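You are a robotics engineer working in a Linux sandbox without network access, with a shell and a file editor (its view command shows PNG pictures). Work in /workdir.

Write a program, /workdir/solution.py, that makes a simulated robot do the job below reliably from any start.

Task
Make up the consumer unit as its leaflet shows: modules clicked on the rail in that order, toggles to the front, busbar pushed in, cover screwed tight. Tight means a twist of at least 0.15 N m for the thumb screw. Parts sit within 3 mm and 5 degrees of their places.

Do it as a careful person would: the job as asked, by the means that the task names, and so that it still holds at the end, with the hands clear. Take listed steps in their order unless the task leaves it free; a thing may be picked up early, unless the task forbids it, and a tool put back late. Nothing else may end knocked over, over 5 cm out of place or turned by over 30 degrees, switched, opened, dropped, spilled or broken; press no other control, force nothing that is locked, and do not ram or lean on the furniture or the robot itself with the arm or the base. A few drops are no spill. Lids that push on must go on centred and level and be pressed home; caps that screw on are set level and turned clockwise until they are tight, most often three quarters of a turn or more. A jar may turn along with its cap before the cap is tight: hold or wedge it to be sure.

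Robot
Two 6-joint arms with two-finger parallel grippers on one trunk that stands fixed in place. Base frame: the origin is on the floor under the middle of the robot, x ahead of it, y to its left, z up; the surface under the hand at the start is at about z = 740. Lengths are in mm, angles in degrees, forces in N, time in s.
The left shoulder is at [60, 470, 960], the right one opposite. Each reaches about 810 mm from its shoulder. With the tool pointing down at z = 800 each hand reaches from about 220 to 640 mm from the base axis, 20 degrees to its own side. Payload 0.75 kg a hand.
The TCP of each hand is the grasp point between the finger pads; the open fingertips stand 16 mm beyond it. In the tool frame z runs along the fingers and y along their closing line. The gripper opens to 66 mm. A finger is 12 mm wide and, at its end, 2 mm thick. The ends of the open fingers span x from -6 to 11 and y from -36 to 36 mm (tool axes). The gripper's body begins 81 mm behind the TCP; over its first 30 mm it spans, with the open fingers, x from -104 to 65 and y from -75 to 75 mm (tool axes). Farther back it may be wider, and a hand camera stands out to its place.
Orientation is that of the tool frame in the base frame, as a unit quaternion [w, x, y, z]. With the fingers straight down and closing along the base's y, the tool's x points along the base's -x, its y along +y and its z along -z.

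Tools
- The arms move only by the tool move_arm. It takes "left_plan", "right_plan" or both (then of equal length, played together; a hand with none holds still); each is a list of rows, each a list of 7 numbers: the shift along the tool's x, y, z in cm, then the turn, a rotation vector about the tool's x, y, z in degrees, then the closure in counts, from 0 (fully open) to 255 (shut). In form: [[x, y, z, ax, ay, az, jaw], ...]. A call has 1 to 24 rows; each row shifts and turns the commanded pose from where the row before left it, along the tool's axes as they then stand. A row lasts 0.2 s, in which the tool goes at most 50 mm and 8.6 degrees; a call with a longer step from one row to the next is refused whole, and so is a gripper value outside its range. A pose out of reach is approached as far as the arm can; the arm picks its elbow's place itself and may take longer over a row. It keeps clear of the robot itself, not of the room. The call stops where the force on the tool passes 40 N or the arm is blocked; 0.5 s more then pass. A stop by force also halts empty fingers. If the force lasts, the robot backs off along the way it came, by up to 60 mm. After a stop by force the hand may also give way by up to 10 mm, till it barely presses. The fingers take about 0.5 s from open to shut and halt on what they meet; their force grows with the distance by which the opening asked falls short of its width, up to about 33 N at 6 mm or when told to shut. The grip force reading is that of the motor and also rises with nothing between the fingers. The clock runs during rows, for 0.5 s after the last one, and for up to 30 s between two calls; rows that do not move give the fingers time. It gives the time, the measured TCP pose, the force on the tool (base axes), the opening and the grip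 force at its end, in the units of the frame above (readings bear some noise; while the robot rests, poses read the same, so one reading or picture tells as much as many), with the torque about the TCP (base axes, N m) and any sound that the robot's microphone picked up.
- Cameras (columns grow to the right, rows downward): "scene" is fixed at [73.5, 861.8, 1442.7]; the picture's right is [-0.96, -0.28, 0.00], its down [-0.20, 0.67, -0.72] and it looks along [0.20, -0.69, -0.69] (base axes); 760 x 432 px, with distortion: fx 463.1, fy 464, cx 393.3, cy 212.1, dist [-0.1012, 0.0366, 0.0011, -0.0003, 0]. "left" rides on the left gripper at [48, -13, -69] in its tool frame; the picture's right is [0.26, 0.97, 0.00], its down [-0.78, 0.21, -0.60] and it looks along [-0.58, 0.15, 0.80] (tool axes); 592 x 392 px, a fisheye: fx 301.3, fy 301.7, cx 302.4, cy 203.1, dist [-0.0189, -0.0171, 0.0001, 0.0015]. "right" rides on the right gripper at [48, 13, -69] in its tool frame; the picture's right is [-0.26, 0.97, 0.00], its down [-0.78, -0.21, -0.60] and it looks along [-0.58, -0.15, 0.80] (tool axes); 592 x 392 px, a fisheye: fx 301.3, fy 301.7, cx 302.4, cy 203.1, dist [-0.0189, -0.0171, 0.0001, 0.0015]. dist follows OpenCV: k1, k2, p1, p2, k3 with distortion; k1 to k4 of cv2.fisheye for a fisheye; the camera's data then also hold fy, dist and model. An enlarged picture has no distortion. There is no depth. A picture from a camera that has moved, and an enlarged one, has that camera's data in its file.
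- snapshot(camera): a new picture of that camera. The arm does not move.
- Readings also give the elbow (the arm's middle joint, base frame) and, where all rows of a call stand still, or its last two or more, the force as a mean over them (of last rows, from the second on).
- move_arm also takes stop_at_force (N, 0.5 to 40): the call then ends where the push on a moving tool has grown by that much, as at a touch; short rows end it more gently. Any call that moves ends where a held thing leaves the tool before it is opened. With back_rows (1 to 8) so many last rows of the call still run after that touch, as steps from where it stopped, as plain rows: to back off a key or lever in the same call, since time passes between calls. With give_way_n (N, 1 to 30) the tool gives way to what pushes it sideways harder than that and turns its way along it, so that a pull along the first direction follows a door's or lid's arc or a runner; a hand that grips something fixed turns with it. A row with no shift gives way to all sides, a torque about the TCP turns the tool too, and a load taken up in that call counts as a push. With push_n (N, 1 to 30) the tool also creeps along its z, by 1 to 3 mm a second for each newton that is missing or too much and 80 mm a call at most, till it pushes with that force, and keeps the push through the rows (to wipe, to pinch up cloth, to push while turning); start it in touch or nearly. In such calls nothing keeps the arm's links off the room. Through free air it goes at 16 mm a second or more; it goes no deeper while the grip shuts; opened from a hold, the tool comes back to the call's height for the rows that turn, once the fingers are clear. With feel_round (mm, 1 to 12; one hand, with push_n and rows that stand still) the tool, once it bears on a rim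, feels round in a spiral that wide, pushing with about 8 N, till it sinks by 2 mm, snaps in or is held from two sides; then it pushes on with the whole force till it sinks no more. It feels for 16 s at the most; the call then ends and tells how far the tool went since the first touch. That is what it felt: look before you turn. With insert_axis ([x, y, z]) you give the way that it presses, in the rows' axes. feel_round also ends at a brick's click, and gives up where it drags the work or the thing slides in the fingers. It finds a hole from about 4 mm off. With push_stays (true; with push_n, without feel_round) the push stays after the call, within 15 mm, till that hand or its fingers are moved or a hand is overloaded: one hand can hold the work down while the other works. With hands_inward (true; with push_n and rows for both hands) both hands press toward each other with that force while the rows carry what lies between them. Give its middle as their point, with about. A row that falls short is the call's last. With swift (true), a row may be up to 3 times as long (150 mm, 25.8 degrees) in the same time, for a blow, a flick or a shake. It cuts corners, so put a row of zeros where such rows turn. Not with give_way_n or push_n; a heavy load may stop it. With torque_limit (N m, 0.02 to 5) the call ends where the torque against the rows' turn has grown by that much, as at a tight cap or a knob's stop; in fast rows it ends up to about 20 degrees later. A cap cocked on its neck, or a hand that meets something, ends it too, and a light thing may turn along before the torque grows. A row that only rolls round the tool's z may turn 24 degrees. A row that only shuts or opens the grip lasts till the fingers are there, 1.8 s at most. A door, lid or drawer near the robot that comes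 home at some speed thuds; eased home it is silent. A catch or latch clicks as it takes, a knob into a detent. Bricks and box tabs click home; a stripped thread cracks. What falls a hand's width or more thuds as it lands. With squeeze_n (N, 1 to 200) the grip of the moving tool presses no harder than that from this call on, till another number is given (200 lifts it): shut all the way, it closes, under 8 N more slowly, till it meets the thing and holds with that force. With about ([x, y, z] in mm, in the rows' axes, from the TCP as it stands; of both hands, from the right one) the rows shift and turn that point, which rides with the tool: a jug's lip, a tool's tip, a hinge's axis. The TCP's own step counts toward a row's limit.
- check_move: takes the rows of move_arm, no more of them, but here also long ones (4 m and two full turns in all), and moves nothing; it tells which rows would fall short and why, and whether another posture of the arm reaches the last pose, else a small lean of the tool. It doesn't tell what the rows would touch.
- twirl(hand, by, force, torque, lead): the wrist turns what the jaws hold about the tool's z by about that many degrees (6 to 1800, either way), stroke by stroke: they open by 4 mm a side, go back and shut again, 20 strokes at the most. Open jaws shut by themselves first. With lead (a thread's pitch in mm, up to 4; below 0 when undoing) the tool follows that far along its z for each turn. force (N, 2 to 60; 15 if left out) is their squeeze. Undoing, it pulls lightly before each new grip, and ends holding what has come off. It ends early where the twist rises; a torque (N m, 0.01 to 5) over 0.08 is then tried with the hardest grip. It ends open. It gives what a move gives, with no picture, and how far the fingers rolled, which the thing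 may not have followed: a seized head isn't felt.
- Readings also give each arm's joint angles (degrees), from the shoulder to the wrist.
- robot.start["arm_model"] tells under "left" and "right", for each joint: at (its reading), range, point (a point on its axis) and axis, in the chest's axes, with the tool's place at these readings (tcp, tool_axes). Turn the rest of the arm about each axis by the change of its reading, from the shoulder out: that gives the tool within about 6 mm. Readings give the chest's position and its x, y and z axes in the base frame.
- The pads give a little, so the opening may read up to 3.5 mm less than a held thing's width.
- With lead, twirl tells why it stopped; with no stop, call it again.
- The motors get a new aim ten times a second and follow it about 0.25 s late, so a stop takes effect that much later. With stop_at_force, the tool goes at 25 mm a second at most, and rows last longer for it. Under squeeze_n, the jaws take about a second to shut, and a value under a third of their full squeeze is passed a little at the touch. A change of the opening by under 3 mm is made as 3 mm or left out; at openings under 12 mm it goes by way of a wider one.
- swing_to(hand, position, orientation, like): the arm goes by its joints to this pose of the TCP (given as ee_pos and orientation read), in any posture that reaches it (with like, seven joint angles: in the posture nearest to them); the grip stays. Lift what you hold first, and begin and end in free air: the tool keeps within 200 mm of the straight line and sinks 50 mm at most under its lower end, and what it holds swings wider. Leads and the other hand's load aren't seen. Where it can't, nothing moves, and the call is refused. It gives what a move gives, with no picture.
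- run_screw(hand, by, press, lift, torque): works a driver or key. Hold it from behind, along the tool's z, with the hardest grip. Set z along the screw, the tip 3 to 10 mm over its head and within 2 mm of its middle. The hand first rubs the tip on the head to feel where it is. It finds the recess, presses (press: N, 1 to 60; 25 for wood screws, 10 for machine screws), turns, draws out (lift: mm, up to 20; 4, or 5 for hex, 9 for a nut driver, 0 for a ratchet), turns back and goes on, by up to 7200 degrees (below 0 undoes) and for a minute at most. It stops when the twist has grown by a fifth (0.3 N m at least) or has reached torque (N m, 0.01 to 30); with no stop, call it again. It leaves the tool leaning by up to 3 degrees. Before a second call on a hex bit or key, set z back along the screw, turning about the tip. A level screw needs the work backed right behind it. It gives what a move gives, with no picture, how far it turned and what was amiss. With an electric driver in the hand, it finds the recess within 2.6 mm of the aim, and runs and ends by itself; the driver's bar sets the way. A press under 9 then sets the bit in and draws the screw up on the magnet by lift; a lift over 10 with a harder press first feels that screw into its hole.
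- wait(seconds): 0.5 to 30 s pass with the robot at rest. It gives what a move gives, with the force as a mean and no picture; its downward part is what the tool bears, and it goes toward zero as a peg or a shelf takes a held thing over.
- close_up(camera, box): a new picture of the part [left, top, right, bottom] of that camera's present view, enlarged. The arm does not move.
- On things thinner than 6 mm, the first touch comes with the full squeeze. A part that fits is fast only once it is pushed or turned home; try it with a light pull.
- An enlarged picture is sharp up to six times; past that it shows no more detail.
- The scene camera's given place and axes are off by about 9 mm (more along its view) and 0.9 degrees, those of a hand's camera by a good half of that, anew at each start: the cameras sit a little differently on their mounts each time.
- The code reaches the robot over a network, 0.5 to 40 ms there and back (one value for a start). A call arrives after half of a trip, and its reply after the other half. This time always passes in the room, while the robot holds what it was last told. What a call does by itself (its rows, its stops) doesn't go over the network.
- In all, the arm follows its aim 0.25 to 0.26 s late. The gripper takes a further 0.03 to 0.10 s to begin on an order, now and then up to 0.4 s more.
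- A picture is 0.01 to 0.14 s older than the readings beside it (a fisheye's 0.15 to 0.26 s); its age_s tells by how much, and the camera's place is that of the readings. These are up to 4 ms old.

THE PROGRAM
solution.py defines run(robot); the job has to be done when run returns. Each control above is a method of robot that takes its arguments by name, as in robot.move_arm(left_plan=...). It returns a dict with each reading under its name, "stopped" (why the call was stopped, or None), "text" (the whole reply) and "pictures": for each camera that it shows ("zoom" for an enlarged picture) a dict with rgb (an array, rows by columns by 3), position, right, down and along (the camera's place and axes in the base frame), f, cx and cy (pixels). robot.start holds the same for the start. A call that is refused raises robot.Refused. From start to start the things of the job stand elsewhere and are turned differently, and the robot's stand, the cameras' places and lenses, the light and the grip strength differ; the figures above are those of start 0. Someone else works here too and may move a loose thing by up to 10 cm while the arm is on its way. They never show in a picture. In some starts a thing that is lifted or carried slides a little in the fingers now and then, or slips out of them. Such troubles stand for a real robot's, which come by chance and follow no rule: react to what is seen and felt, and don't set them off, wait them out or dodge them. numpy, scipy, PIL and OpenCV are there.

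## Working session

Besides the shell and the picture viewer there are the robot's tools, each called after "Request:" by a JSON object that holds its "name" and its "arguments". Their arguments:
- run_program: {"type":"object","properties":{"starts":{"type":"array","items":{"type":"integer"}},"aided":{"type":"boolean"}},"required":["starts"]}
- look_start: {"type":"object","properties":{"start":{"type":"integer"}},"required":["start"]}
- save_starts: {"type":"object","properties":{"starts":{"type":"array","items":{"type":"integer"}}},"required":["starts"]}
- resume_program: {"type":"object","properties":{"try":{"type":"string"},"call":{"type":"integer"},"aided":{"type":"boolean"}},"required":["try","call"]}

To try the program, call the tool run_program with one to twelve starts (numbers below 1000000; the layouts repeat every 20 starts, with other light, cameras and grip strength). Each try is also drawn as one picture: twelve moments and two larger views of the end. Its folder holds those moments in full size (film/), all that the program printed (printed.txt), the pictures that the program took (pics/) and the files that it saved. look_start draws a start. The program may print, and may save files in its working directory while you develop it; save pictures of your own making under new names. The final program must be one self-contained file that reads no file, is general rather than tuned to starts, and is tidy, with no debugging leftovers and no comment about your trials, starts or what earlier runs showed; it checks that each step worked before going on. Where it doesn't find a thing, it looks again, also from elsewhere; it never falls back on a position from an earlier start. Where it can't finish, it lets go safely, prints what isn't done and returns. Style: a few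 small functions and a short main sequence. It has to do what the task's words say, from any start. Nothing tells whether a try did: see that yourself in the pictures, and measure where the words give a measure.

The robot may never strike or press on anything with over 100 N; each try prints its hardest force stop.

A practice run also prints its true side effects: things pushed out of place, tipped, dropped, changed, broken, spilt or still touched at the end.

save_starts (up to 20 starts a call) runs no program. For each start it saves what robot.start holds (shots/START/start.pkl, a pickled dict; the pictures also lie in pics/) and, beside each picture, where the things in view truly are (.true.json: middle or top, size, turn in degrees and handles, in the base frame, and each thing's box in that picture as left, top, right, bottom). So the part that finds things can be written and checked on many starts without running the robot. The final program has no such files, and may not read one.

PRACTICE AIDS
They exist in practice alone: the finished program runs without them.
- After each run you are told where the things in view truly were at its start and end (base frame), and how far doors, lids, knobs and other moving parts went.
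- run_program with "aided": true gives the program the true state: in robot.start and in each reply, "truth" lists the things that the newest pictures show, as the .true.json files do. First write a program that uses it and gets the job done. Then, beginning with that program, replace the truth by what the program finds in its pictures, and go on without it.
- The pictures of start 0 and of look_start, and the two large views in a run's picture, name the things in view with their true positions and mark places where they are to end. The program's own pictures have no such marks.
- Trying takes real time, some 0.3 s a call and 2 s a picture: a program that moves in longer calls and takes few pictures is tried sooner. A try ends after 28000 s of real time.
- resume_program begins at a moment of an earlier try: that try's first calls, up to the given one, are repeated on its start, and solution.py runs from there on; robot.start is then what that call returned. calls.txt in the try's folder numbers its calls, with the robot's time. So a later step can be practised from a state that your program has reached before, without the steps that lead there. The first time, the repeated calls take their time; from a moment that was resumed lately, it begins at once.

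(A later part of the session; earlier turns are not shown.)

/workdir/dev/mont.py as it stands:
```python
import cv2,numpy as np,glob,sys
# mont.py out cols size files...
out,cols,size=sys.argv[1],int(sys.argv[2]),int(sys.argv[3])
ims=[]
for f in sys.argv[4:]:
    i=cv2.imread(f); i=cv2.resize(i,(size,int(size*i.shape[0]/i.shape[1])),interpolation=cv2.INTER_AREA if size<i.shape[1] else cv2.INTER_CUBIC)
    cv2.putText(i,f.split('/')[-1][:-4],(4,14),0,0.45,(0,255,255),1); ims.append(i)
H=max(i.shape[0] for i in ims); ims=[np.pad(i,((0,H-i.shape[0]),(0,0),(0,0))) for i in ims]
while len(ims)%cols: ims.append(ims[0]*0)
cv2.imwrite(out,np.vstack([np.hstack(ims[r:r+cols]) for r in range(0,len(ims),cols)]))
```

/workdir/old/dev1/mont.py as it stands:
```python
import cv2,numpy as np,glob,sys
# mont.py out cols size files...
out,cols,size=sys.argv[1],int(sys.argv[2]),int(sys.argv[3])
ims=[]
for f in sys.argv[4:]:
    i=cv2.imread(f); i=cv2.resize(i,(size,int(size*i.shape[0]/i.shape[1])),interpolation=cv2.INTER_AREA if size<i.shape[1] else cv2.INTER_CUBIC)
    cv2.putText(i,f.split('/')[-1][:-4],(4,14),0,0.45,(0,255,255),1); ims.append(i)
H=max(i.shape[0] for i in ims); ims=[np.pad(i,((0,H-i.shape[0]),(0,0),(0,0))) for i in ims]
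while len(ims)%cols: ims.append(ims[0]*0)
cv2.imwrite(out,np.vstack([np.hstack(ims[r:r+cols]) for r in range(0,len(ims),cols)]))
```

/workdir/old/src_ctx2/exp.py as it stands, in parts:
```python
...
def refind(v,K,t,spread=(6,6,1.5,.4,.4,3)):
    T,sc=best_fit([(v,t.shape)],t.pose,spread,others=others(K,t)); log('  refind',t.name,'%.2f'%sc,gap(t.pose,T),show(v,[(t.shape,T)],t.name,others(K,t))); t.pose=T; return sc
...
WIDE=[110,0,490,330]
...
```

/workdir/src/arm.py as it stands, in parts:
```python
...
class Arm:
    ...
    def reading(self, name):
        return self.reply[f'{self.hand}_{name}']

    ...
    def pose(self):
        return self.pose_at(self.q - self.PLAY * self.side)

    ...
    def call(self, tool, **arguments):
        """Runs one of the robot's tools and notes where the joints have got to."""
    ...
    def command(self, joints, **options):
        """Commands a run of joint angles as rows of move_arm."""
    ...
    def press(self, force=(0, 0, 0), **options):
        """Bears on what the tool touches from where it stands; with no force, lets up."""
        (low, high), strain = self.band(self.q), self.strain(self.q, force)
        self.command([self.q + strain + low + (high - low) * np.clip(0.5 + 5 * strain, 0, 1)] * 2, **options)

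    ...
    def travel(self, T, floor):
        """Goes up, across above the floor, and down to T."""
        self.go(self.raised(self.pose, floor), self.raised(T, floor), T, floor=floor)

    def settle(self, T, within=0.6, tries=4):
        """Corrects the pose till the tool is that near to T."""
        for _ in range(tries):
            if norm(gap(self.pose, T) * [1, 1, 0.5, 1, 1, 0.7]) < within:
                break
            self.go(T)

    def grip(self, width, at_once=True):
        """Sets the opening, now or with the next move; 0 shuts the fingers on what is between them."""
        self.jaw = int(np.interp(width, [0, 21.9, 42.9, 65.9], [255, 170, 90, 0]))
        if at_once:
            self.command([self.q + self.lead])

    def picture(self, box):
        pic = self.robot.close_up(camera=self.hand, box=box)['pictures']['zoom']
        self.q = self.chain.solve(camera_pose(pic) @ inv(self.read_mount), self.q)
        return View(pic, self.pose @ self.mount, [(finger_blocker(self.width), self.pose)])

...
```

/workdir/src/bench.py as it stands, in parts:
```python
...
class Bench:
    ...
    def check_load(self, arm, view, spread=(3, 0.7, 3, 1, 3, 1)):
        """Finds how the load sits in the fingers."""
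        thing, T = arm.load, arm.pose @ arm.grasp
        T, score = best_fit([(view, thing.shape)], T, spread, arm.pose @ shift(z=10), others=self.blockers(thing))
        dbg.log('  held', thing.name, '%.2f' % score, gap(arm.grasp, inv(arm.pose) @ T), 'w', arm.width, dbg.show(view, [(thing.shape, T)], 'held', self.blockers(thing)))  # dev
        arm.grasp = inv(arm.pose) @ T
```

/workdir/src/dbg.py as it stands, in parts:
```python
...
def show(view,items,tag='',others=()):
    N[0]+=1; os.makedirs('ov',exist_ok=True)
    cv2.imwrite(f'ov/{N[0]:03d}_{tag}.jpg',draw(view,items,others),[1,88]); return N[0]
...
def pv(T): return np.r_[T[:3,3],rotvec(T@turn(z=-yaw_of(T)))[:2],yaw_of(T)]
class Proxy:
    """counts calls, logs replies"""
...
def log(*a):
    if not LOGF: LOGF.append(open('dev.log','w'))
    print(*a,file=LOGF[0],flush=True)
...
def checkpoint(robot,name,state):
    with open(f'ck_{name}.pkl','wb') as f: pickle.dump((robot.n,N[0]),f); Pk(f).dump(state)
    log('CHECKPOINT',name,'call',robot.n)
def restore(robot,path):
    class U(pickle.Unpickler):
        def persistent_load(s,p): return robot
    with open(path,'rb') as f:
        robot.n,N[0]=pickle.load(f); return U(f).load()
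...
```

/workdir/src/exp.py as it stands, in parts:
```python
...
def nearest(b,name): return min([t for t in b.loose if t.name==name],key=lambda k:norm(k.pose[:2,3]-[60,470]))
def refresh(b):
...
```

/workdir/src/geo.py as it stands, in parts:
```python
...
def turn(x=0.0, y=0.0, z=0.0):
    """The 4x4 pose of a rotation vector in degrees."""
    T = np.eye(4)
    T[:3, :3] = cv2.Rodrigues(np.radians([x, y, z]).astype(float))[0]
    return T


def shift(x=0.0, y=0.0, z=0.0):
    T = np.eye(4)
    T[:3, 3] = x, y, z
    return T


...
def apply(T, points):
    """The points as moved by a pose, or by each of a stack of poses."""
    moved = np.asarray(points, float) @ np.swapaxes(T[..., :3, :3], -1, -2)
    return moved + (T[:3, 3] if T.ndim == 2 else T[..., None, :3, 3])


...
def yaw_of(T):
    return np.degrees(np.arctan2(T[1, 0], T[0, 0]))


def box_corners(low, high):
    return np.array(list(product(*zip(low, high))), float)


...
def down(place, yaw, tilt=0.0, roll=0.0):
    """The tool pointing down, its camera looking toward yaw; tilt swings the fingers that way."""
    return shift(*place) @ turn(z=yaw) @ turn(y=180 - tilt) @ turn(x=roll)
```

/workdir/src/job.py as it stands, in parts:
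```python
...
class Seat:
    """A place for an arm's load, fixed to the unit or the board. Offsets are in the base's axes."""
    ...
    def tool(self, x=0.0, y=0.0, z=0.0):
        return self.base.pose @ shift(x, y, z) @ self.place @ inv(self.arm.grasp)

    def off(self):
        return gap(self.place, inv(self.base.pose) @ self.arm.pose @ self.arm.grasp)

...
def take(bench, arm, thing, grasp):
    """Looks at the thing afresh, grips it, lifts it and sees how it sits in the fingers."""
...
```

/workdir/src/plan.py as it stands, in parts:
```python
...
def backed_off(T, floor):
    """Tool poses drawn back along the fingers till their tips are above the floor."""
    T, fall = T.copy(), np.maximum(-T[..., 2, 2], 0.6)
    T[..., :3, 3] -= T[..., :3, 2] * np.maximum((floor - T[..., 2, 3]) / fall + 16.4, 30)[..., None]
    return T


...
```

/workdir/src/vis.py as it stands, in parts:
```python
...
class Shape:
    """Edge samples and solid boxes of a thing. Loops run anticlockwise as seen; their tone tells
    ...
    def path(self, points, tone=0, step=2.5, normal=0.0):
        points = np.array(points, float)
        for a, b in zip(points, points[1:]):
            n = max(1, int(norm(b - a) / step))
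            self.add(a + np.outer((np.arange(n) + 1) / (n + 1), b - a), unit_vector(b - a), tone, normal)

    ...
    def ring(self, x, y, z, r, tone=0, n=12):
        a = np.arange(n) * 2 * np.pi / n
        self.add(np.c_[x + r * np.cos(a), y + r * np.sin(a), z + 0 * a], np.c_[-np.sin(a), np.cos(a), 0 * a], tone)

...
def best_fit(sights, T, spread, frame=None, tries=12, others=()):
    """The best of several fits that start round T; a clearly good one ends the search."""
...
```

View /workdir/tmp/m0.png

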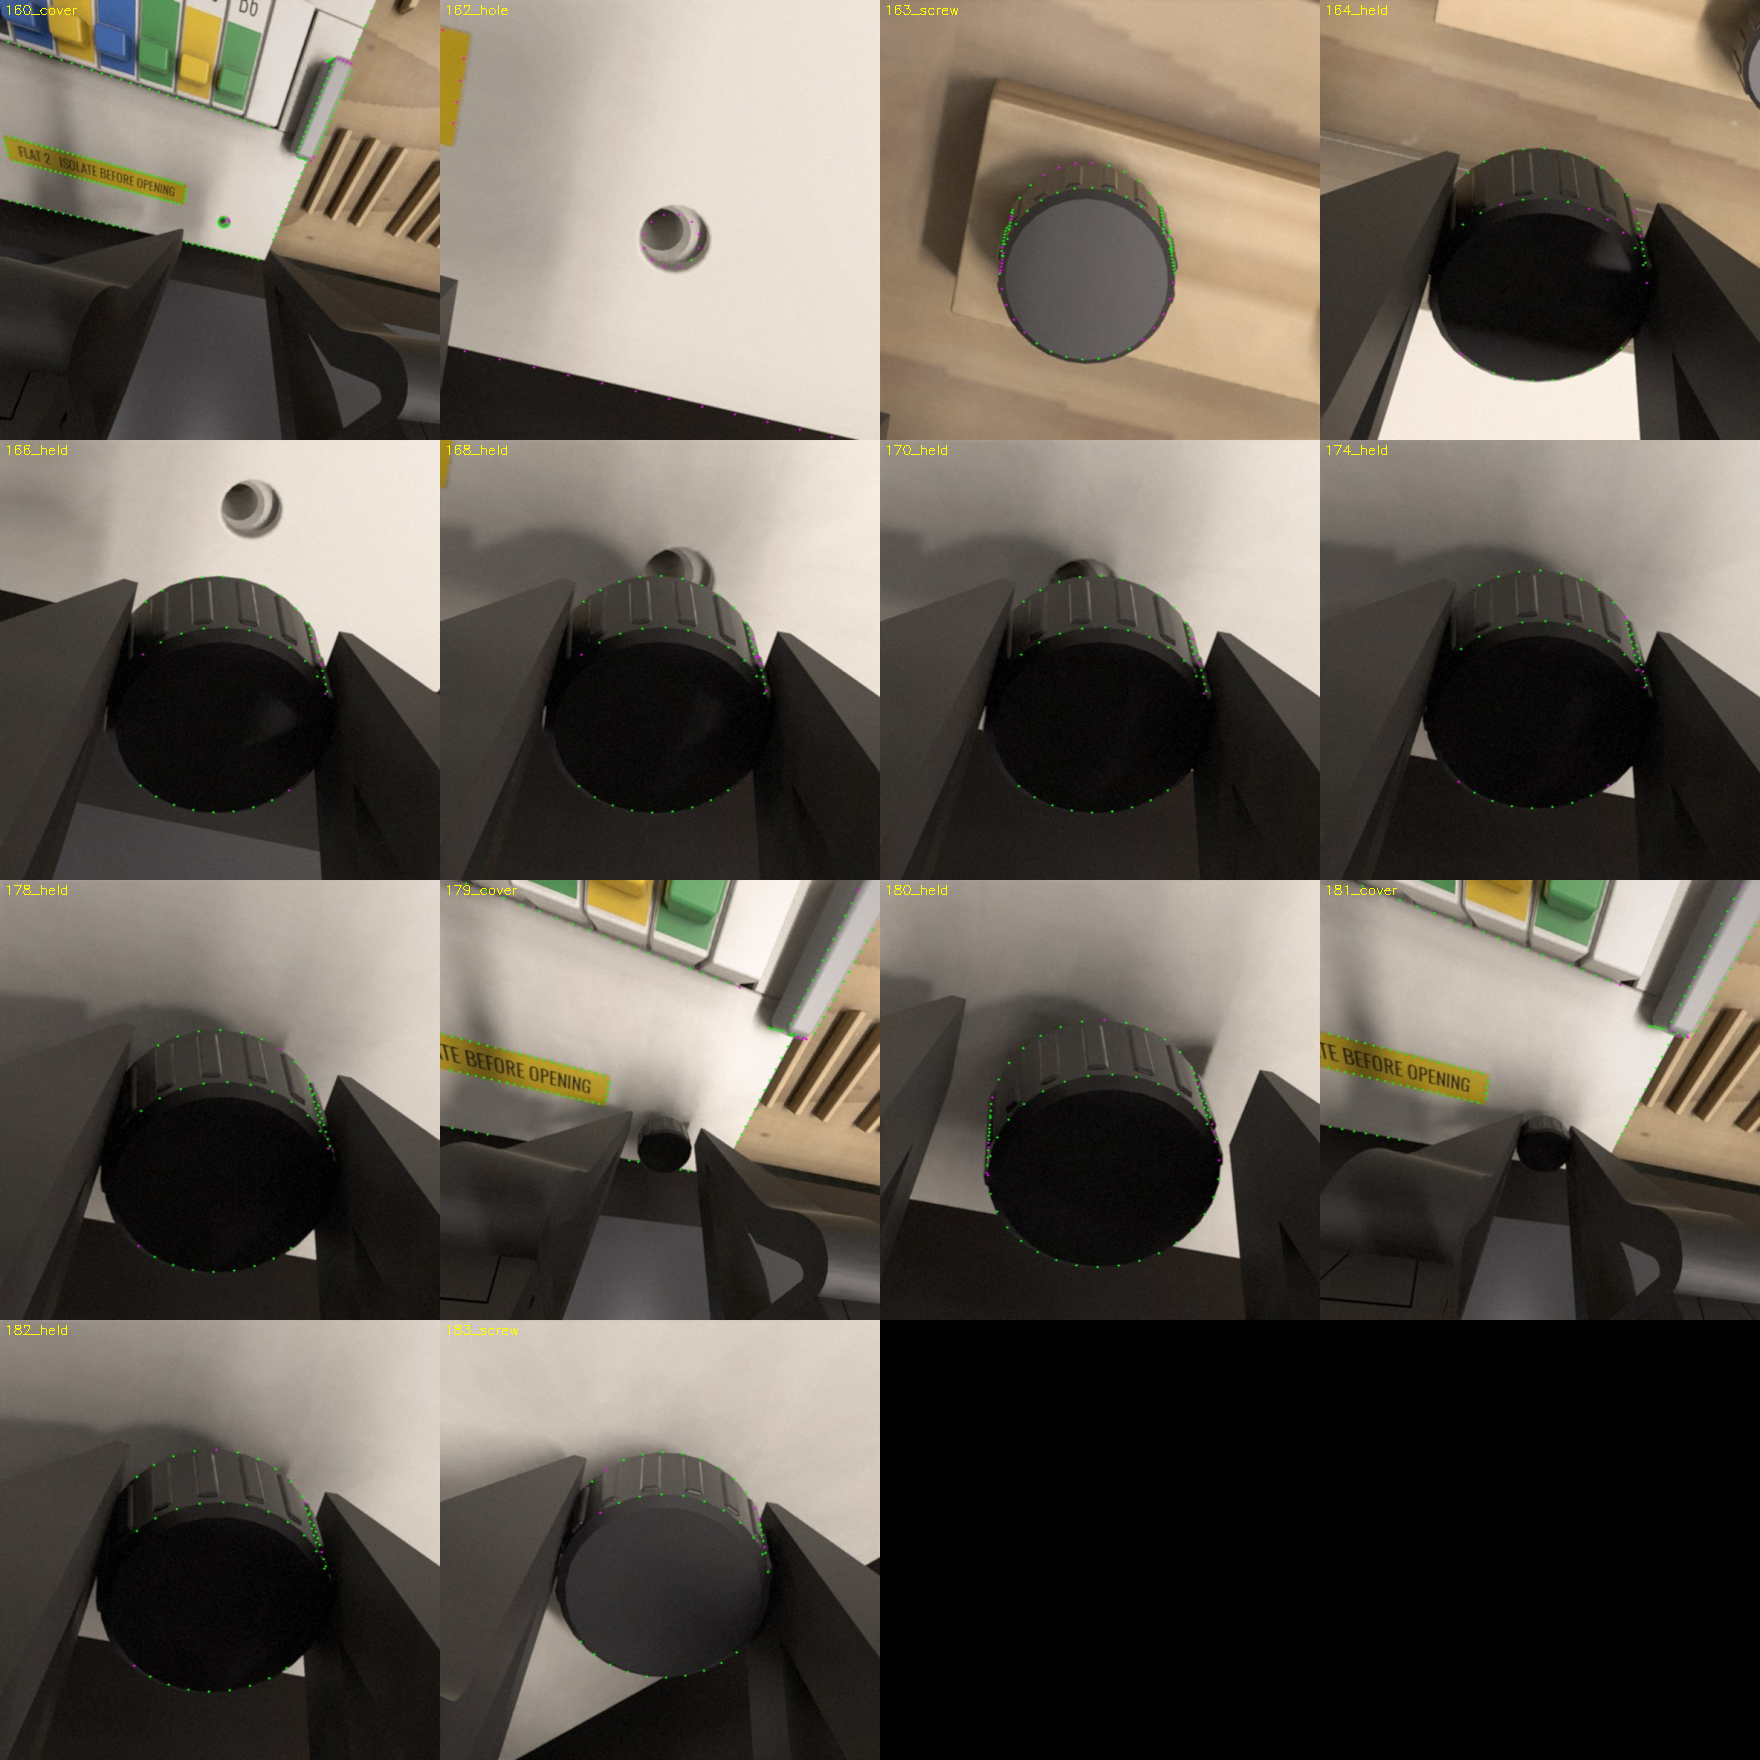

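```bash
cd /workdir
cat > solution.py <<'EOF'
import sys; sys.path.insert(0,'/workdir/src')
from exp import *
def bearing(arm,p): d=p[:2]-arm.chain.points[0,:2]; return np.degrees(np.arctan2(d[1],d[0]))
def run(robot):
    robot=Proxy(robot); b=refresh(restore(robot,'/workdir/runs/021_start19/ck_cover_on.pkl'))
    L=b.left; U=b.unit; cov=nearest(b,'cover')
    hs=Shape(); hs.ring(0,0,0,2.6,-1,32)
    for side in (1,-1):
        sc=min([t for t in b.loose if t.name=='screw' and t.pose[2,3]<780],key=lambda k:norm(k.pose[:2,3]-[60,470]))
        sc.pose=shift(*sc.pose[:3,3])@turn(z=bearing(L,sc.pose[:3,3]))
        g=Grasp(down((0,0,18),0)@shift(-.5,0,-16.4),22.6,40,0,True)
        take(b,L,sc,g)
        place=shift(side*POST_X,POST_Y,POST_TOP-WALL_TOP); place=place@turn(z=bearing(L,(cov.pose@place)[:3,3])-yaw_of(cov.pose))
        seat=Seat(b,L,cov,place)
        def look(sp=3):
            v=L.picture(WIDE); b.refind(v,cov,(sp,sp,1.5,.3,.3,sp/3),.5)
            v=L.look(apply(L.pose@L.grasp,sc.corners)); b.check_load(L,v,(1.5,.5,1.5,1,3,.01)); log('off',seat.off(),L.reading('wrist_force'),L.sounds)
        L.sounds=''
        L.travel(seat.tool(0,0,40),b.level+CARRY); look(5)
        H=cov.pose@place; v=L.look(apply(H,box_corners((-8,-8,0),(8,8,4))),5); H2,s=best_fit([(v,hs)],H,(1.5,1.5,.05,.01,.01,.01)); log('hole',s,gap(H,H2),show(v,[(hs,H2)],'hole'))
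        seat.place=place=inv(cov.pose)@H2
        L.go(seat.tool(0,0,12),step=8); look()
        L.go(seat.tool(0,0,6),step=3); look()
        for z in (2,-1,-4):
            L.go(seat.tool(0,0,z),step=1.5); look()
            if seat.off()[2]>z+3: break
        L.press(); L.grip(32); look(); 
        sc.pose=L.pose@L.grasp; L.load=None
        T=shift(*sc.pose[:3,3])@down((0,0,19),bearing(L,sc.pose[:3,3]))@shift(0,0,-16.4); L.settle(T,.8,3); log('settled',gap(T,L.pose))
        for i in range(4):
            q=L.q
            L.call('twirl',hand='left',by=720,force=20,torque=0.2,lead=1.0); log({k:v for k,v in L.reply.items() if not k.startswith(('right','chest','pict','text'))}, q, L.q); L.lead=np.zeros(6); L.jaw=130
            v=L.picture(WIDE); b.refind(v,cov,(3,3,1.5,.3,.3,1),.5)
            v=L.look(apply(cov.pose@place,sc.corners)); b.refind(v,sc,(1,1,4,.1,.1,.01),.3); log('screw',pv(inv(cov.pose@place)@sc.pose))
            if L.reply.get('stopped'): break
        L.grip(40); L.go(backed_off(L.pose,b.level+130),step=20)
        checkpoint(robot,f'screw{side}',b)
EOF
```

```text
(no output)
```

Request:
{"name": "resume_program", "arguments": {"try": "021_start19", "call": 355}}

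```text
start 19: the program crashed; ended at 661 s after 37 calls; force stops 0; side effects: none; picture: runs/023_start19/film.png
truly, at the start (base frame, mm): consumer unit middle [292.0, 330.0, 779.0], turned -90.0 degrees; comb busbar middle [442.0, 360.0, 756.0], turned -90.0 degrees; unit cover middle [301.0, 615.0, 778.0], turned -90.0 degrees; red main switch middle [398.0, 140.0, 785.0], turned -90.0 degrees; black trip switch middle [263.0, 90.0, 785.0], turned -90.0 degrees; blue breaker middle [399.0, 30.0, 785.0], turned -90.0 degrees; yellow breaker middle [399.0, -65.0, 785.0], turned -90.0 degrees; blue breaker middle [264.0, -20.0, 785.0], turned -90.0 degrees; green breaker middle [398.0, 80.0, 785.0], turned -90.0 degrees; yellow breaker middle [263.0, 150.0, 785.0], turned -90.0 degrees; green breaker middle [264.0, 30.0, 785.0], turned -90.0 degrees; blank module middle [399.0, -20.0, 781.0], turned -90.0 degrees; thumb screw middle [438.0, 255.0, 765.0], turned -90.0 degrees; thumb screw middle [438.0, 202.0, 765.0], turned -90.0 degrees; consumer unit kit board middle [322.0, 330.0, 751.0], turned -90.0 degrees; consumer unit leaflet middle [650.0, 337.0, 873.0], turned -99.0 degrees
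truly, at the end (base frame, mm): consumer unit middle [292.0, 330.0, 779.0], turned -90.0 degrees; unit cover middle [293.0, 328.0, 800.0], turned -90.0 degrees; red main switch middle [307.0, 411.0, 799.0], turned -90.0 degrees; black trip switch middle [307.0, 375.0, 799.0], turned -90.0 degrees; blue breaker middle [307.0, 312.0, 799.0], turned -89.0 degrees; yellow breaker middle [307.0, 276.0, 799.0], turned -90.0 degrees; blue breaker middle [307.0, 348.0, 799.0], turned -89.0 degrees; green breaker middle [308.0, 258.0, 799.0], turned -90.0 degrees; yellow breaker middle [307.0, 330.0, 799.0], turned -90.0 degrees; green breaker middle [307.0, 294.0, 799.0], turned -90.0 degrees; blank module middle [307.0, 240.0, 795.0], turned -90.0 degrees; thumb screw middle [221.0, 245.0, 820.0], turned 96.0 degrees; thumb screw middle [438.0, 203.0, 765.0], turned -90.0 degrees; consumer unit kit board middle [322.0, 330.0, 751.0], turned -90.0 degrees; consumer unit leaflet middle [650.0, 337.0, 873.0], turned -99.0 degrees
Traceback (most recent call last):
  File "solution.py", line 36, in run
    L.grip(40); L.go(backed_off(L.pose,b.level+130),step=20)
                ~~~~^^^^^^^^^^^^^^^^^^^^^^^^^^^^^^^^^^^^^^^^
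  File "/workdir/src/arm.py", line 195, in go
    self.follow(self.route(poses, step, floor), **options)
                ~~~~~~~~~~^^^^^^^^^^^^^^^^^^^^
  File "/workdir/src/arm.py", line 178, in route
    raise Trouble(f'a place is out of the {self.hand} arm\'s reach')
arm.Trouble: a place is out of the left arm's reach
```

```bash
cd /workdir; cat runs/023_start19/dev.log | cut -c1-900; cut -c1-200 runs/023_start19/calls.log; tail -5 runs/023_start19/calls.txt | cut -c1-600
```

```text
  refind screw 0.70 [-1.26  1.41  1.97 -0.04  0.03  0.37] 160
  at [ 0.25  0.42  0.03  0.19 -0.08  0.11]
  settled [ 0.25  0.42  0.03  0.19 -0.08  0.11]
  held screw 0.83 [-0.59  0.17 -1.28 -0.94 -1.46 -0.21] w 21.4 161
  grip vs plan [-0.03  0.27 -1.76 -1.01  1.43 -0.21]
  refind cover 0.90 [ 2.71  0.5   0.69  0.18 -0.2  -0.1 ] 162
  held screw 0.81 [ 0.2   0.01 -0.12  0.28  0.33 -0.  ] w 21.4 163
off [ 0.45  1.24 39.41 -0.14  0.02  0.41] [6.9, -8.7, -1.5] 
hole 0.48723170087692436 [-0.95  0.18 -0.   -0.   -0.    0.  ] 164
  refind cover 0.91 [ 0.24 -0.27  0.59 -0.01 -0.16  0.05] 165
  held screw 0.83 [-0.17  0.23  0.02 -0.73 -0.49  0.  ] w 21.4 166
off [ 0.23 -0.6  13.97  0.5   0.11 -0.06] [1.0, -0.3, 6.8] 
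  refind cover 0.95 [-0.46 -0.4   0.3   0.02 -0.09  0.23] 167
  held screw 0.79 [ 0.19 -0.06 -0.11  0.1   0.28  0.  ] w 21.4 168
off [-0.13 -1.3   6.17 -0.36 -0.05 -0.18] [-0.7, -1.5, 5.8] 
  refind cover 0.95 [ 0.05  0.3   0.16  0.09 -0.09 -0.1 ] 169
  held screw 0.81 [-0.08 -0.01  0.09  0.01 -0.04  0.  ] w 21.4 170
off [-0.3  -0.02  1.39 -0.16  0.05  0.08] [1.0, -0.3, 5.4] 
  refind cover 0.95 [0.13 0.09 0.16 0.07 0.01 0.08] 171
  held screw 0.77 [ 1.    0.19 -0.07 -0.65 -0.55  0.  ] w 21.4 172
off [-2.2  -0.26 -1.17  0.73  0.11 -0.09] [1.7, 2.3, 12.5] 
  refind cover 0.96 [-0.17  0.13 -0.42  0.11  0.02 -0.05] 173
  held screw 0.83 [-0.    0.01 -0.37  0.12 -0.74 -0.  ] w 21.4 174
off [-1.97 -0.27 -0.99  0.66 -0.89 -0.14] [-11.1, 19.2, 20.5] 
  refind cover 0.84 [-0.72  0.76 -0.43  0.1   0.17  0.12] 175
  held screw 0.63 [ 2.27  0.3   0.72  0.86 -0.82  0.  ] w 32.5 176
off [-0.51  0.39 -2.36  0.8  -2.71 -0.13] [-3.4, 7.2, 1.7] 
settled [ 0.12  1.28 -0.08  0.19 -0.22  0.03]
{'stopped': 'the arm has no room for the strokes', 't': 659.2, 'left_ee_pos': [214.4, 242.5, 840.9], 'left_orientation': [-0.002, 0.898, -0.439, 0.007], 'left_wrist_force': [6.3, 1.2, 5.9], 'left_ft_torque': [0.32, 0.22, 0.14], 'left_grip_width': 21.8, 'left_grip_force': 17.7, 'left_joint angles': [56.2, 1.4, 0.0, 135.2, -0.8, 42.8, -175.3], 'left_elbow': [96.9, 413.9, 1258.0], 'fingers rolled': 153.0, 'strokes': 5} [ 54.61   1.22 135.31   1.24  42.1   -3.22] [  56.23    1.37  135.23   -0.89   42.78 -175.27]
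  refind cover 0.85 [-0.3  -1.45  0.29  0.01 -0.25 -0.29] 177
  refind screw 0.71 [ 0.98 -1.42  1.56  0.02  0.   -0.  ] 178
screw [ 1.13  1.97 -0.76 -1.08 -2.54  0.18]
356 603.5 move_arm {'left_plan': 13} [436.5, 254.1, 854.2] F [-2.4, 3.0, 3.0] M [0.22, 0.28, 0.0] w 39.8 0.0 
358 605.8 move_arm {'left_plan': 7} [437.5, 253.7, 809.7] F [1.8, -1.9, 6.3] M [0.22, 0.31, -0.01] w 39.8 0.0 
359 607.5 move_arm {'left_plan': 6} [437.4, 255.0, 786.0] F [2.8, -2.2, 5.2] M [0.15, 0.32, 0.0] w 39.8 0.1 
360 608.4 move_arm {'left_plan': 1} [436.9, 254.5, 785.7] F [-0.2, -1.2, 3.3] M [0.08, 0.09, -0.04] w 21.4 30.3 
361 610.5 move_arm {'left_plan': 8} [436.8, 253.5, 880.7] F [-0.3, 0.2, -8.6] M [-0.16, -0.32, -0.05] w 21.4 30.2 
363 613.7 move_arm {'left_plan': 12} [219.9, 237.9, 881.0] F [6.9, -8.7, -1.5] M [0.33, 0.13, 0.0] w 21.4 30.1 
367 616.2 move_arm {'left_plan': 7} [217.1, 238.2, 855.6] F [1.0, -0.3, 6.8] M [0.33, 0.18, -0.03] w 21.4 29.8 
370 618.3 move_arm {'left_plan': 6} [217.5, 238.5, 847.9] F [-0.7, -1.5, 5.8] M [0.33, 0.15, -0.05] w 21.4 29.9 
373 620.3 move_arm {'left_plan': 6} [218.1, 238.9, 843.5] F [1.0, -0.3, 5.4] M [0.24, 0.26, 0.0] w 21.4 29.8 
376 622.0 move_arm {'left_plan': 4} [218.5, 239.6, 840.7] F [1.7, 2.3, 12.5] M [0.35, 0.27, 0.05] w 21.4 29.9 
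379 624.0 move_arm {'left_plan': 6} [219.0, 239.4, 840.3] F [-11.1, 19.2, 20.5] M [0.13, -0.26, -0.08] w 21.4 30.4 
382 625.3 move_arm {'left_plan': 2} [219.1, 239.2, 840.3] F [-10.4, 16.4, 12.3] M [-0.06, -0.38, -0.05] w 21.4 30.3 
383 626.2 move_arm {'left_plan': 1} [220.3, 236.0, 839.6] F [-3.4, 7.2, 1.7] M [-0.09, -0.17, -0.06] w 32.5 0.1 
386 627.8 move_arm {'left_plan': 2} [218.3, 235.3, 838.8] F [7.6, -8.8, -4.5] M [0.26, 0.26, 0.01] w 32.5 0.1 
387 628.7 move_arm {'left_plan': 2} [218.4, 238.9, 843.1] F [4.6, -9.7, -6.5] M [-0.29, -0.19, 0.1] w 32.5 0.1 
388 629.6 move_arm {'left_plan': 2} [218.1, 242.2, 841.4] F [-1.2, 1.9, 1.9] M [-0.28, -0.2, 0.01] w 32.5 0.0 
389 659.2 twirl {'hand': 'left', 'by': 720, 'force': 20, 'torque': 0.2, 'lead': 1.0} [214.4, 242.5, 840.9] F [6.3, 1.2, 5.9] M [0.32, 0.22, 0.14] w 21.8 17.7 {'stopped': 'the arm has no room for the s
392 660.7 move_arm {'left_plan': 1} [212.5, 240.7, 840.8] F [2.9, -2.0, 1.5] M [0.31, 0.17, -0.05] w 39.5 0.0 
388 629.6 s move_arm
389 659.2 s twirl
390 659.2 s close_up
391 659.5 s close_up
392 660.7 s move_arm
```

```bash
cd /workdir
python3 - <<'EOF'
s=open('/workdir/solution.py').read()
a=s.index("        for i in range(4):"); c=s.index("        L.grip(40); L.go(backed_off")
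s=s[:a]+'''        def roll(by,step=24,rest=0,**o):
            n=int(abs(by)/step)+1; q=L.q[5]
            L.call('move_arm',left_plan=[[0,0,0,0,0,by/n,L.jaw]]*n+[[0,0,0,0,0,0,L.jaw]]*rest,**o); L.lead[5]-=by
            if L.reply['stopped']: L.lead=np.zeros(6)
            log('roll %.0f -> %.1f'%(by,q-L.q[5]),'q6 %.0f'%L.q[5],'tz %.3f'%(np.array(L.reading('ft_torque'))@L.pose[:3,2]),L.reading('wrist_force'),L.width,L.reading('grip_force'),L.reply['stopped'],L.sounds,L.reply['t'])
            return L.reply['stopped']
        for i in range(22):
            roll(L.q[5]+L.lead[5]-100)
            L.jaw=255; L.command([L.q+L.lead],squeeze_n=15)
            st=roll(200,torque_limit=.12)
            if st: break
            L.grip(34)
            v=L.picture(WIDE); b.refind(v,cov,(3,3,1.5,.3,.3,1),.5)
            v=L.look(apply(cov.pose@place,sc.corners)); b.refind(v,sc,(1,1,3,1,1,.01),.3); log('screw',pv(inv(cov.pose@place)@sc.pose),'tool',apply(inv(sc.pose)@L.pose,[0,0,16.4]))
        log(L.reply['text'])
        L.command([L.q+L.lead],squeeze_n=200)
        for i in range(8):
            roll(0.7,rest=2)
            if abs(np.array(L.reading('ft_torque'))@L.pose[:3,2])>.3: break
        L.press(); L.grip(34)
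        v=L.picture(WIDE); b.refind(v,cov,(3,3,1.5,.3,.3,1),.5)
        v=L.look(apply(cov.pose@place,sc.corners)); b.refind(v,sc,(1,1,3,1,1,.01),.3); log('screw',pv(inv(cov.pose@place)@sc.pose))
'''+s[c:]
s=s.replace("for z in (2,-1,-4):","for z in (2,-1.5):")
open('/workdir/solution.py','w').write(s)
EOF
```

```text
(no output)
```

Request:
{"name": "resume_program", "arguments": {"try": "021_start19", "call": 355}}

```text
start 19: the program crashed; ended at 662 s after 56 calls; force stops 0; side effects: none; picture: runs/024_start19/film.png
truly, at the start (base frame, mm): consumer unit middle [292.0, 330.0, 779.0], turned -90.0 degrees; comb busbar middle [442.0, 360.0, 756.0], turned -90.0 degrees; unit cover middle [301.0, 615.0, 778.0], turned -90.0 degrees; red main switch middle [398.0, 140.0, 785.0], turned -90.0 degrees; black trip switch middle [263.0, 90.0, 785.0], turned -90.0 degrees; blue breaker middle [399.0, 30.0, 785.0], turned -90.0 degrees; yellow breaker middle [399.0, -65.0, 785.0], turned -90.0 degrees; blue breaker middle [264.0, -20.0, 785.0], turned -90.0 degrees; green breaker middle [398.0, 80.0, 785.0], turned -90.0 degrees; yellow breaker middle [263.0, 150.0, 785.0], turned -90.0 degrees; green breaker middle [264.0, 30.0, 785.0], turned -90.0 degrees; blank module middle [399.0, -20.0, 781.0], turned -90.0 degrees; thumb screw middle [438.0, 255.0, 765.0], turned -90.0 degrees; thumb screw middle [438.0, 202.0, 765.0], turned -90.0 degrees; consumer unit kit board middle [322.0, 330.0, 751.0], turned -90.0 degrees; consumer unit leaflet middle [650.0, 337.0, 873.0], turned -99.0 degrees
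truly, at the end (base frame, mm): consumer unit middle [293.0, 330.0, 779.0], turned -90.0 degrees; unit cover middle [294.0, 328.0, 800.0], turned -90.0 degrees; red main switch middle [307.0, 411.0, 799.0], turned -90.0 degrees; black trip switch middle [307.0, 375.0, 799.0], turned -89.0 degrees; blue breaker middle [308.0, 312.0, 799.0], turned -89.0 degrees; yellow breaker middle [308.0, 276.0, 799.0], turned -89.0 degrees; blue breaker middle [308.0, 348.0, 799.0], turned -89.0 degrees; green breaker middle [308.0, 258.0, 799.0], turned -90.0 degrees; yellow breaker middle [308.0, 330.0, 799.0], turned -89.0 degrees; green breaker middle [308.0, 294.0, 799.0], turned -90.0 degrees; blank module middle [308.0, 240.0, 795.0], turned -90.0 degrees; thumb screw middle [221.0, 244.0, 818.0], turned 170.0 degrees; thumb screw middle [438.0, 202.0, 765.0], turned -90.0 degrees; consumer unit kit board middle [323.0, 330.0, 751.0], turned -90.0 degrees; consumer unit leaflet middle [650.0, 337.0, 873.0], turned -99.0 degrees
Traceback (most recent call last):
  File "solution.py", line 38, in run
    L.jaw=255; L.command([L.q+L.lead],squeeze_n=15)
               ~~~~~~~~~^^^^^^^^^^^^^^^^^^^^^^^^^^^
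  File "/workdir/src/arm.py", line 130, in command
    raise Trouble(f'the {self.hand} arm was stopped: {self.reply["stopped"]}')
arm.Trouble: the left arm was stopped: stopped in row 1 (left hand): the held thing left the tool; the commanded pose is now the measured one
```

```bash
cd /workdir; grep -v "refind cover" runs/024_start19/dev.log | tail -32| cut -c1-300; tail -22 runs/024_start19/calls.log | cut -c1-200; cd runs/024_start19; python3 ../../dev/mont.py ../../tmp/m0.png 4 400 $(ls ov/*screw* ov/*hole* | tail -8)
```

```text
  grip vs plan [-1.61 -0.11 -3.62  0.06  1.17  0.27]
  held screw 0.77 [ 0.01 -0.04 -0.26 -0.11 -0.23 -0.  ] w 21.4 163
off [-0.69  0.64 40.18  0.25 -0.3  -0.01] [6.2, -7.8, -1.6] 
hole 0.44227975353043975 [-0.3  0.3 -0.   0.   0.   0. ] 164
  held screw 0.78 [ 0.01 -0.04 -0.02 -0.02 -0.05  0.  ] w 21.4 166
off [-0.7  -0.53 13.23  0.15 -0.15 -0.09] [1.6, 0.1, 6.8] 
  held screw 0.84 [ 0.07  0.12 -0.04 -0.25  0.03 -0.  ] w 21.4 168
off [-1.77 -1.59  5.23 -0.1   0.52  0.18] [-2.2, 2.0, 4.8] 
  held screw 0.81 [ 0.05  0.03 -0.03 -0.11  0.1  -0.  ] w 21.4 170
off [-0.19 -0.44  1.57 -0.13  0.32 -0.11] [-0.3, -2.8, 3.8] 
  held screw 0.78 [ 0.9   0.12 -0.27 -0.4  -1.56  0.  ] w 21.4 172
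off [-1.75 -0.88 -1.26  0.87 -0.81 -0.13] [-0.7, -0.9, 16.9] 
  held screw 0.74 [ 2.1  -0.75 -0.41  0.36  0.7   0.  ] w 32.3 174
off [-1.65 -1.15 -1.04  0.61 -0.99 -0.36] [0.2, 0.9, 4.0] 
settled [ 0.7  -0.17  0.47  0.02 -0.14 -0.08]
roll -104 -> -103.0 q6 99 tz 0.050 [1.3, -4.8, -5.1] 32.3 0.0 None  629.2
roll 200 -> 199.8 q6 -99 tz -0.080 [-1.7, 1.8, -9.5] 21.8 13.4 None  634.4
  refind screw 0.77 [ 0.07  0.39 -1.39 -0.24  1.61 -0.  ] 176
screw [-1.01  1.39 -1.   -0.98 -0.75  0.01] tool [ 1.55  0.52 22.1 ]
roll -200 -> -199.3 q6 100 tz 0.021 [3.8, -5.4, -5.1] 33.8 0.0 None  638.3
roll 200 -> 198.9 q6 -98 tz -0.100 [-2.4, 1.9, -1.8] 21.6 14.3 None  641.9
  refind screw 0.78 [ 0.72 -0.4   0.15  0.73  0.77  0.  ] 178
screw [-1.69  1.72 -1.32 -0.85  0.2  -0.08] tool [ 2.53  0.36 22.8 ]
roll -200 -> -199.7 q6 100 tz -0.010 [-0.4, -1.0, -5.4] 34.6 0.1 None  645.8
roll 200 -> 199.2 q6 -99 tz -0.082 [-1.0, -1.2, 0.3] 21.8 14.6 None  649.6
  refind screw 0.80 [ 0.45 -0.19 -0.38 -0.61 -0.8   0.  ] 180
screw [-1.28  1.82 -1.7  -0.41 -0.77 -0.21] tool [ 1.46  0.5  23.47]
roll -200 -> -198.8 q6 100 tz 0.090 [-0.3, -1.7, -3.2] 33.8 0.1 None  653.3
roll 200 -> 198.9 q6 -98 tz -0.101 [-1.4, 2.7, 0.2] 21.8 13.3 None  656.9
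  refind screw 0.85 [-0.11 -0.12 -0.64 -0.08  0.13 -0.  ] 182
screw [-0.99  1.77 -2.09 -0.5  -0.82 -0.19] tool [ 0.8   1.05 24.42]
roll -200 -> -199.1 q6 100 tz 0.020 [-1.0, 1.0, -2.7] 33.8 0.1 None  660.6
380 624.5 move_arm {'left_plan': 1} [219.1, 239.6, 837.8] F [0.2, 0.9, 4.0] M [0.2, 0.19, 0.0] w 32.3 0.1 
383 625.8 move_arm {'left_plan': 2} [217.1, 241.5, 841.7] F [6.5, -7.7, -3.3] M [0.25, 0.22, 0.03] w 32.3 0.1 
384 626.8 move_arm {'left_plan': 2} [216.9, 241.7, 842.5] F [1.2, 0.8, -9.9] M [-0.31, -0.18, 0.03] w 32.3 0.0 
385 627.7 move_arm {'left_plan': 2} [219.3, 240.0, 845.3] F [0.5, 0.1, -9.8] M [-0.34, -0.18, 0.03] w 32.3 0.1 
386 629.2 move_arm {'left_plan': 5} [218.4, 238.7, 845.7] F [1.3, -4.8, -5.1] M [0.29, 0.14, -0.05] w 32.3 0.0 
387 630.9 move_arm {'left_plan': 1, 'squeeze_n': 15} [216.3, 239.9, 845.4] F [-0.7, -2.5, -0.1] M [0.34, 0.22, 0.02] w 21.8 13.0 
388 634.4 move_arm {'left_plan': 9, 'torque_limit': 0.12} [217.9, 241.5, 845.1] F [-1.7, 1.8, -9.5] M [-0.21, -0.15, 0.08] w 21.8 13.4 
389 635.4 move_arm {'left_plan': 1} [218.3, 240.0, 846.3] F [0.4, -1.9, -7.8] M [0.0, -0.07, -0.03] w 33.8 0.1 
392 638.3 move_arm {'left_plan': 9} [219.6, 238.5, 846.8] F [3.8, -5.4, -5.1] M [0.32, 0.13, -0.02] w 33.8 0.0 
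393 639.6 move_arm {'left_plan': 1, 'squeeze_n': 15} [217.0, 240.3, 846.5] F [-1.6, 3.3, 0.7] M [-0.29, -0.13, 0.02] w 21.8 14.4 
394 641.9 move_arm {'left_plan': 9, 'torque_limit': 0.12} [217.4, 240.7, 846.3] F [-2.4, 1.9, -1.8] M [0.18, 0.29, 0.1] w 21.6 14.3 
395 642.9 move_arm {'left_plan': 1} [218.9, 239.4, 846.5] F [-0.7, -0.7, -6.4] M [0.02, -0.04, -0.01] w 34.6 0.0 
398 645.8 move_arm {'left_plan': 9} [219.7, 238.8, 847.0] F [-0.4, -1.0, -5.4] M [-0.1, -0.12, 0.01] w 34.6 0.1 
399 647.3 move_arm {'left_plan': 1, 'squeeze_n': 15} [217.7, 240.9, 846.9] F [0.5, 0.4, -0.1] M [0.0, 0.07, 0.05] w 21.8 14.4 
400 649.6 move_arm {'left_plan': 9, 'torque_limit': 0.12} [217.4, 240.7, 846.9] F [-1.0, -1.2, 0.3] M [0.25, 0.3, 0.08] w 21.8 14.6 
401 650.6 move_arm {'left_plan': 1} [218.5, 240.1, 846.8] F [0.2, -0.2, -2.8] M [0.28, 0.29, 0.08] w 33.8 0.1 
404 653.3 move_arm {'left_plan': 9} [219.3, 238.9, 847.4] F [-0.3, -1.7, -3.2] M [0.09, 0.02, -0.09] w 33.8 0.1 
405 654.6 move_arm {'left_plan': 1, 'squeeze_n': 15} [217.4, 240.4, 847.1] F [0.7, 0.7, 0.4] M [0.02, 0.08, 0.04] w 21.8 13.6 
406 656.9 move_arm {'left_plan': 9, 'torque_limit': 0.12} [217.8, 240.9, 847.1] F [-1.4, 2.7, 0.2] M [0.18, 0.27, 0.1] w 21.8 13.3 
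407 657.8 move_arm {'left_plan': 1} [218.8, 240.8, 847.3] F [0.5, 1.4, -5.7] M [0.27, 0.24, 0.06] w 33.8 0.1 
410 660.6 move_arm {'left_plan': 9} [219.7, 238.5, 848.3] F [-1.0, 1.0, -2.7] M [0.12, 0.12, -0.02] w 33.8 0.1 
411 662.5 move_arm {'left_plan': 1, 'squeeze_n': 15} [218.5, 238.4, 849.1] F [-4.2, 4.2, -2.9] M [-0.25, -0.26, 0.0] w 0.0 10.6 {'stopped': 'stopped in row 1 (left hand): the held thing left the tool;
```

```bash
cd /workdir
python3 - <<'EOF'
s=open('/workdir/solution.py').read()
a=s.index("        T=shift(*sc.pose[:3,3])"); c=s.index("        def roll(")
s=s[:a]+"        P=shift(*sc.pose[:2,3],U.pose[2,3]+69.5); L.settle(P@down((0,0,0),bearing(L,P[:3,3]))@shift(0,0,-16.4),1,3)\n"+s[c:]
s=s.replace("""            roll(L.q[5]+L.lead[5]-100)
""","""            roll(L.q[5]+L.lead[5]-105)
            T=P@down((0,0,0),bearing(L,P[:3,3])+105)@shift(0,0,-16.4); log('miss',gap(T,L.pose)); L.settle(T,1.8,2); L.press()
""").replace("roll(200,","roll(210,")
s=s.replace("""            L.grip(34)
            v=L.picture""","""            L.grip(34)
            if i%4: continue
            v=L.picture""")
s=s.replace("for i in range(8):\n            roll(0.7,rest=2)","for i in range(25):\n            roll(1.5,rest=2)")
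open('/workdir/solution.py','w').write(s)
EOF
```

```text
(no output)
```

Request:
{"name": "resume_program", "arguments": {"try": "021_start19", "call": 355}}

```text
start 19: the program ran to its end; ended at 938 s after 273 calls; force stops 0; side effects: none; picture: runs/025_start19/film.png
truly, at the start (base frame, mm): consumer unit middle [292.0, 330.0, 779.0], turned -90.0 degrees; comb busbar middle [442.0, 360.0, 756.0], turned -90.0 degrees; unit cover middle [301.0, 615.0, 778.0], turned -90.0 degrees; red main switch middle [398.0, 140.0, 785.0], turned -90.0 degrees; black trip switch middle [263.0, 90.0, 785.0], turned -90.0 degrees; blue breaker middle [399.0, 30.0, 785.0], turned -90.0 degrees; yellow breaker middle [399.0, -65.0, 785.0], turned -90.0 degrees; blue breaker middle [264.0, -20.0, 785.0], turned -90.0 degrees; green breaker middle [398.0, 80.0, 785.0], turned -90.0 degrees; yellow breaker middle [263.0, 150.0, 785.0], turned -90.0 degrees; green breaker middle [264.0, 30.0, 785.0], turned -90.0 degrees; blank module middle [399.0, -20.0, 781.0], turned -90.0 degrees; thumb screw middle [438.0, 255.0, 765.0], turned -90.0 degrees; thumb screw middle [438.0, 202.0, 765.0], turned -90.0 degrees; consumer unit kit board middle [322.0, 330.0, 751.0], turned -90.0 degrees; consumer unit leaflet middle [650.0, 337.0, 873.0], turned -99.0 degrees
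truly, at the end (base frame, mm): consumer unit middle [294.0, 330.0, 779.0], turned -90.0 degrees; unit cover middle [295.0, 328.0, 800.0], turned -91.0 degrees; red main switch middle [309.0, 411.0, 799.0], turned -90.0 degrees; black trip switch middle [309.0, 375.0, 799.0], turned -90.0 degrees; blue breaker middle [309.0, 312.0, 799.0], turned -90.0 degrees; yellow breaker middle [308.0, 276.0, 799.0], turned -90.0 degrees; blue breaker middle [309.0, 348.0, 799.0], turned -90.0 degrees; green breaker middle [308.0, 258.0, 799.0], turned -90.0 degrees; yellow breaker middle [309.0, 330.0, 799.0], turned -90.0 degrees; green breaker middle [308.0, 294.0, 799.0], turned -90.0 degrees; blank module middle [308.0, 240.0, 795.0], turned -90.0 degrees; thumb screw middle [221.0, 245.0, 814.0], turned -165.0 degrees; thumb screw middle [222.0, 415.0, 814.0], turned -104.0 degrees; consumer unit kit board middle [323.0, 330.0, 751.0], turned -90.0 degrees; consumer unit leaflet middle [650.0, 337.0, 873.0], turned -99.0 degrees
```

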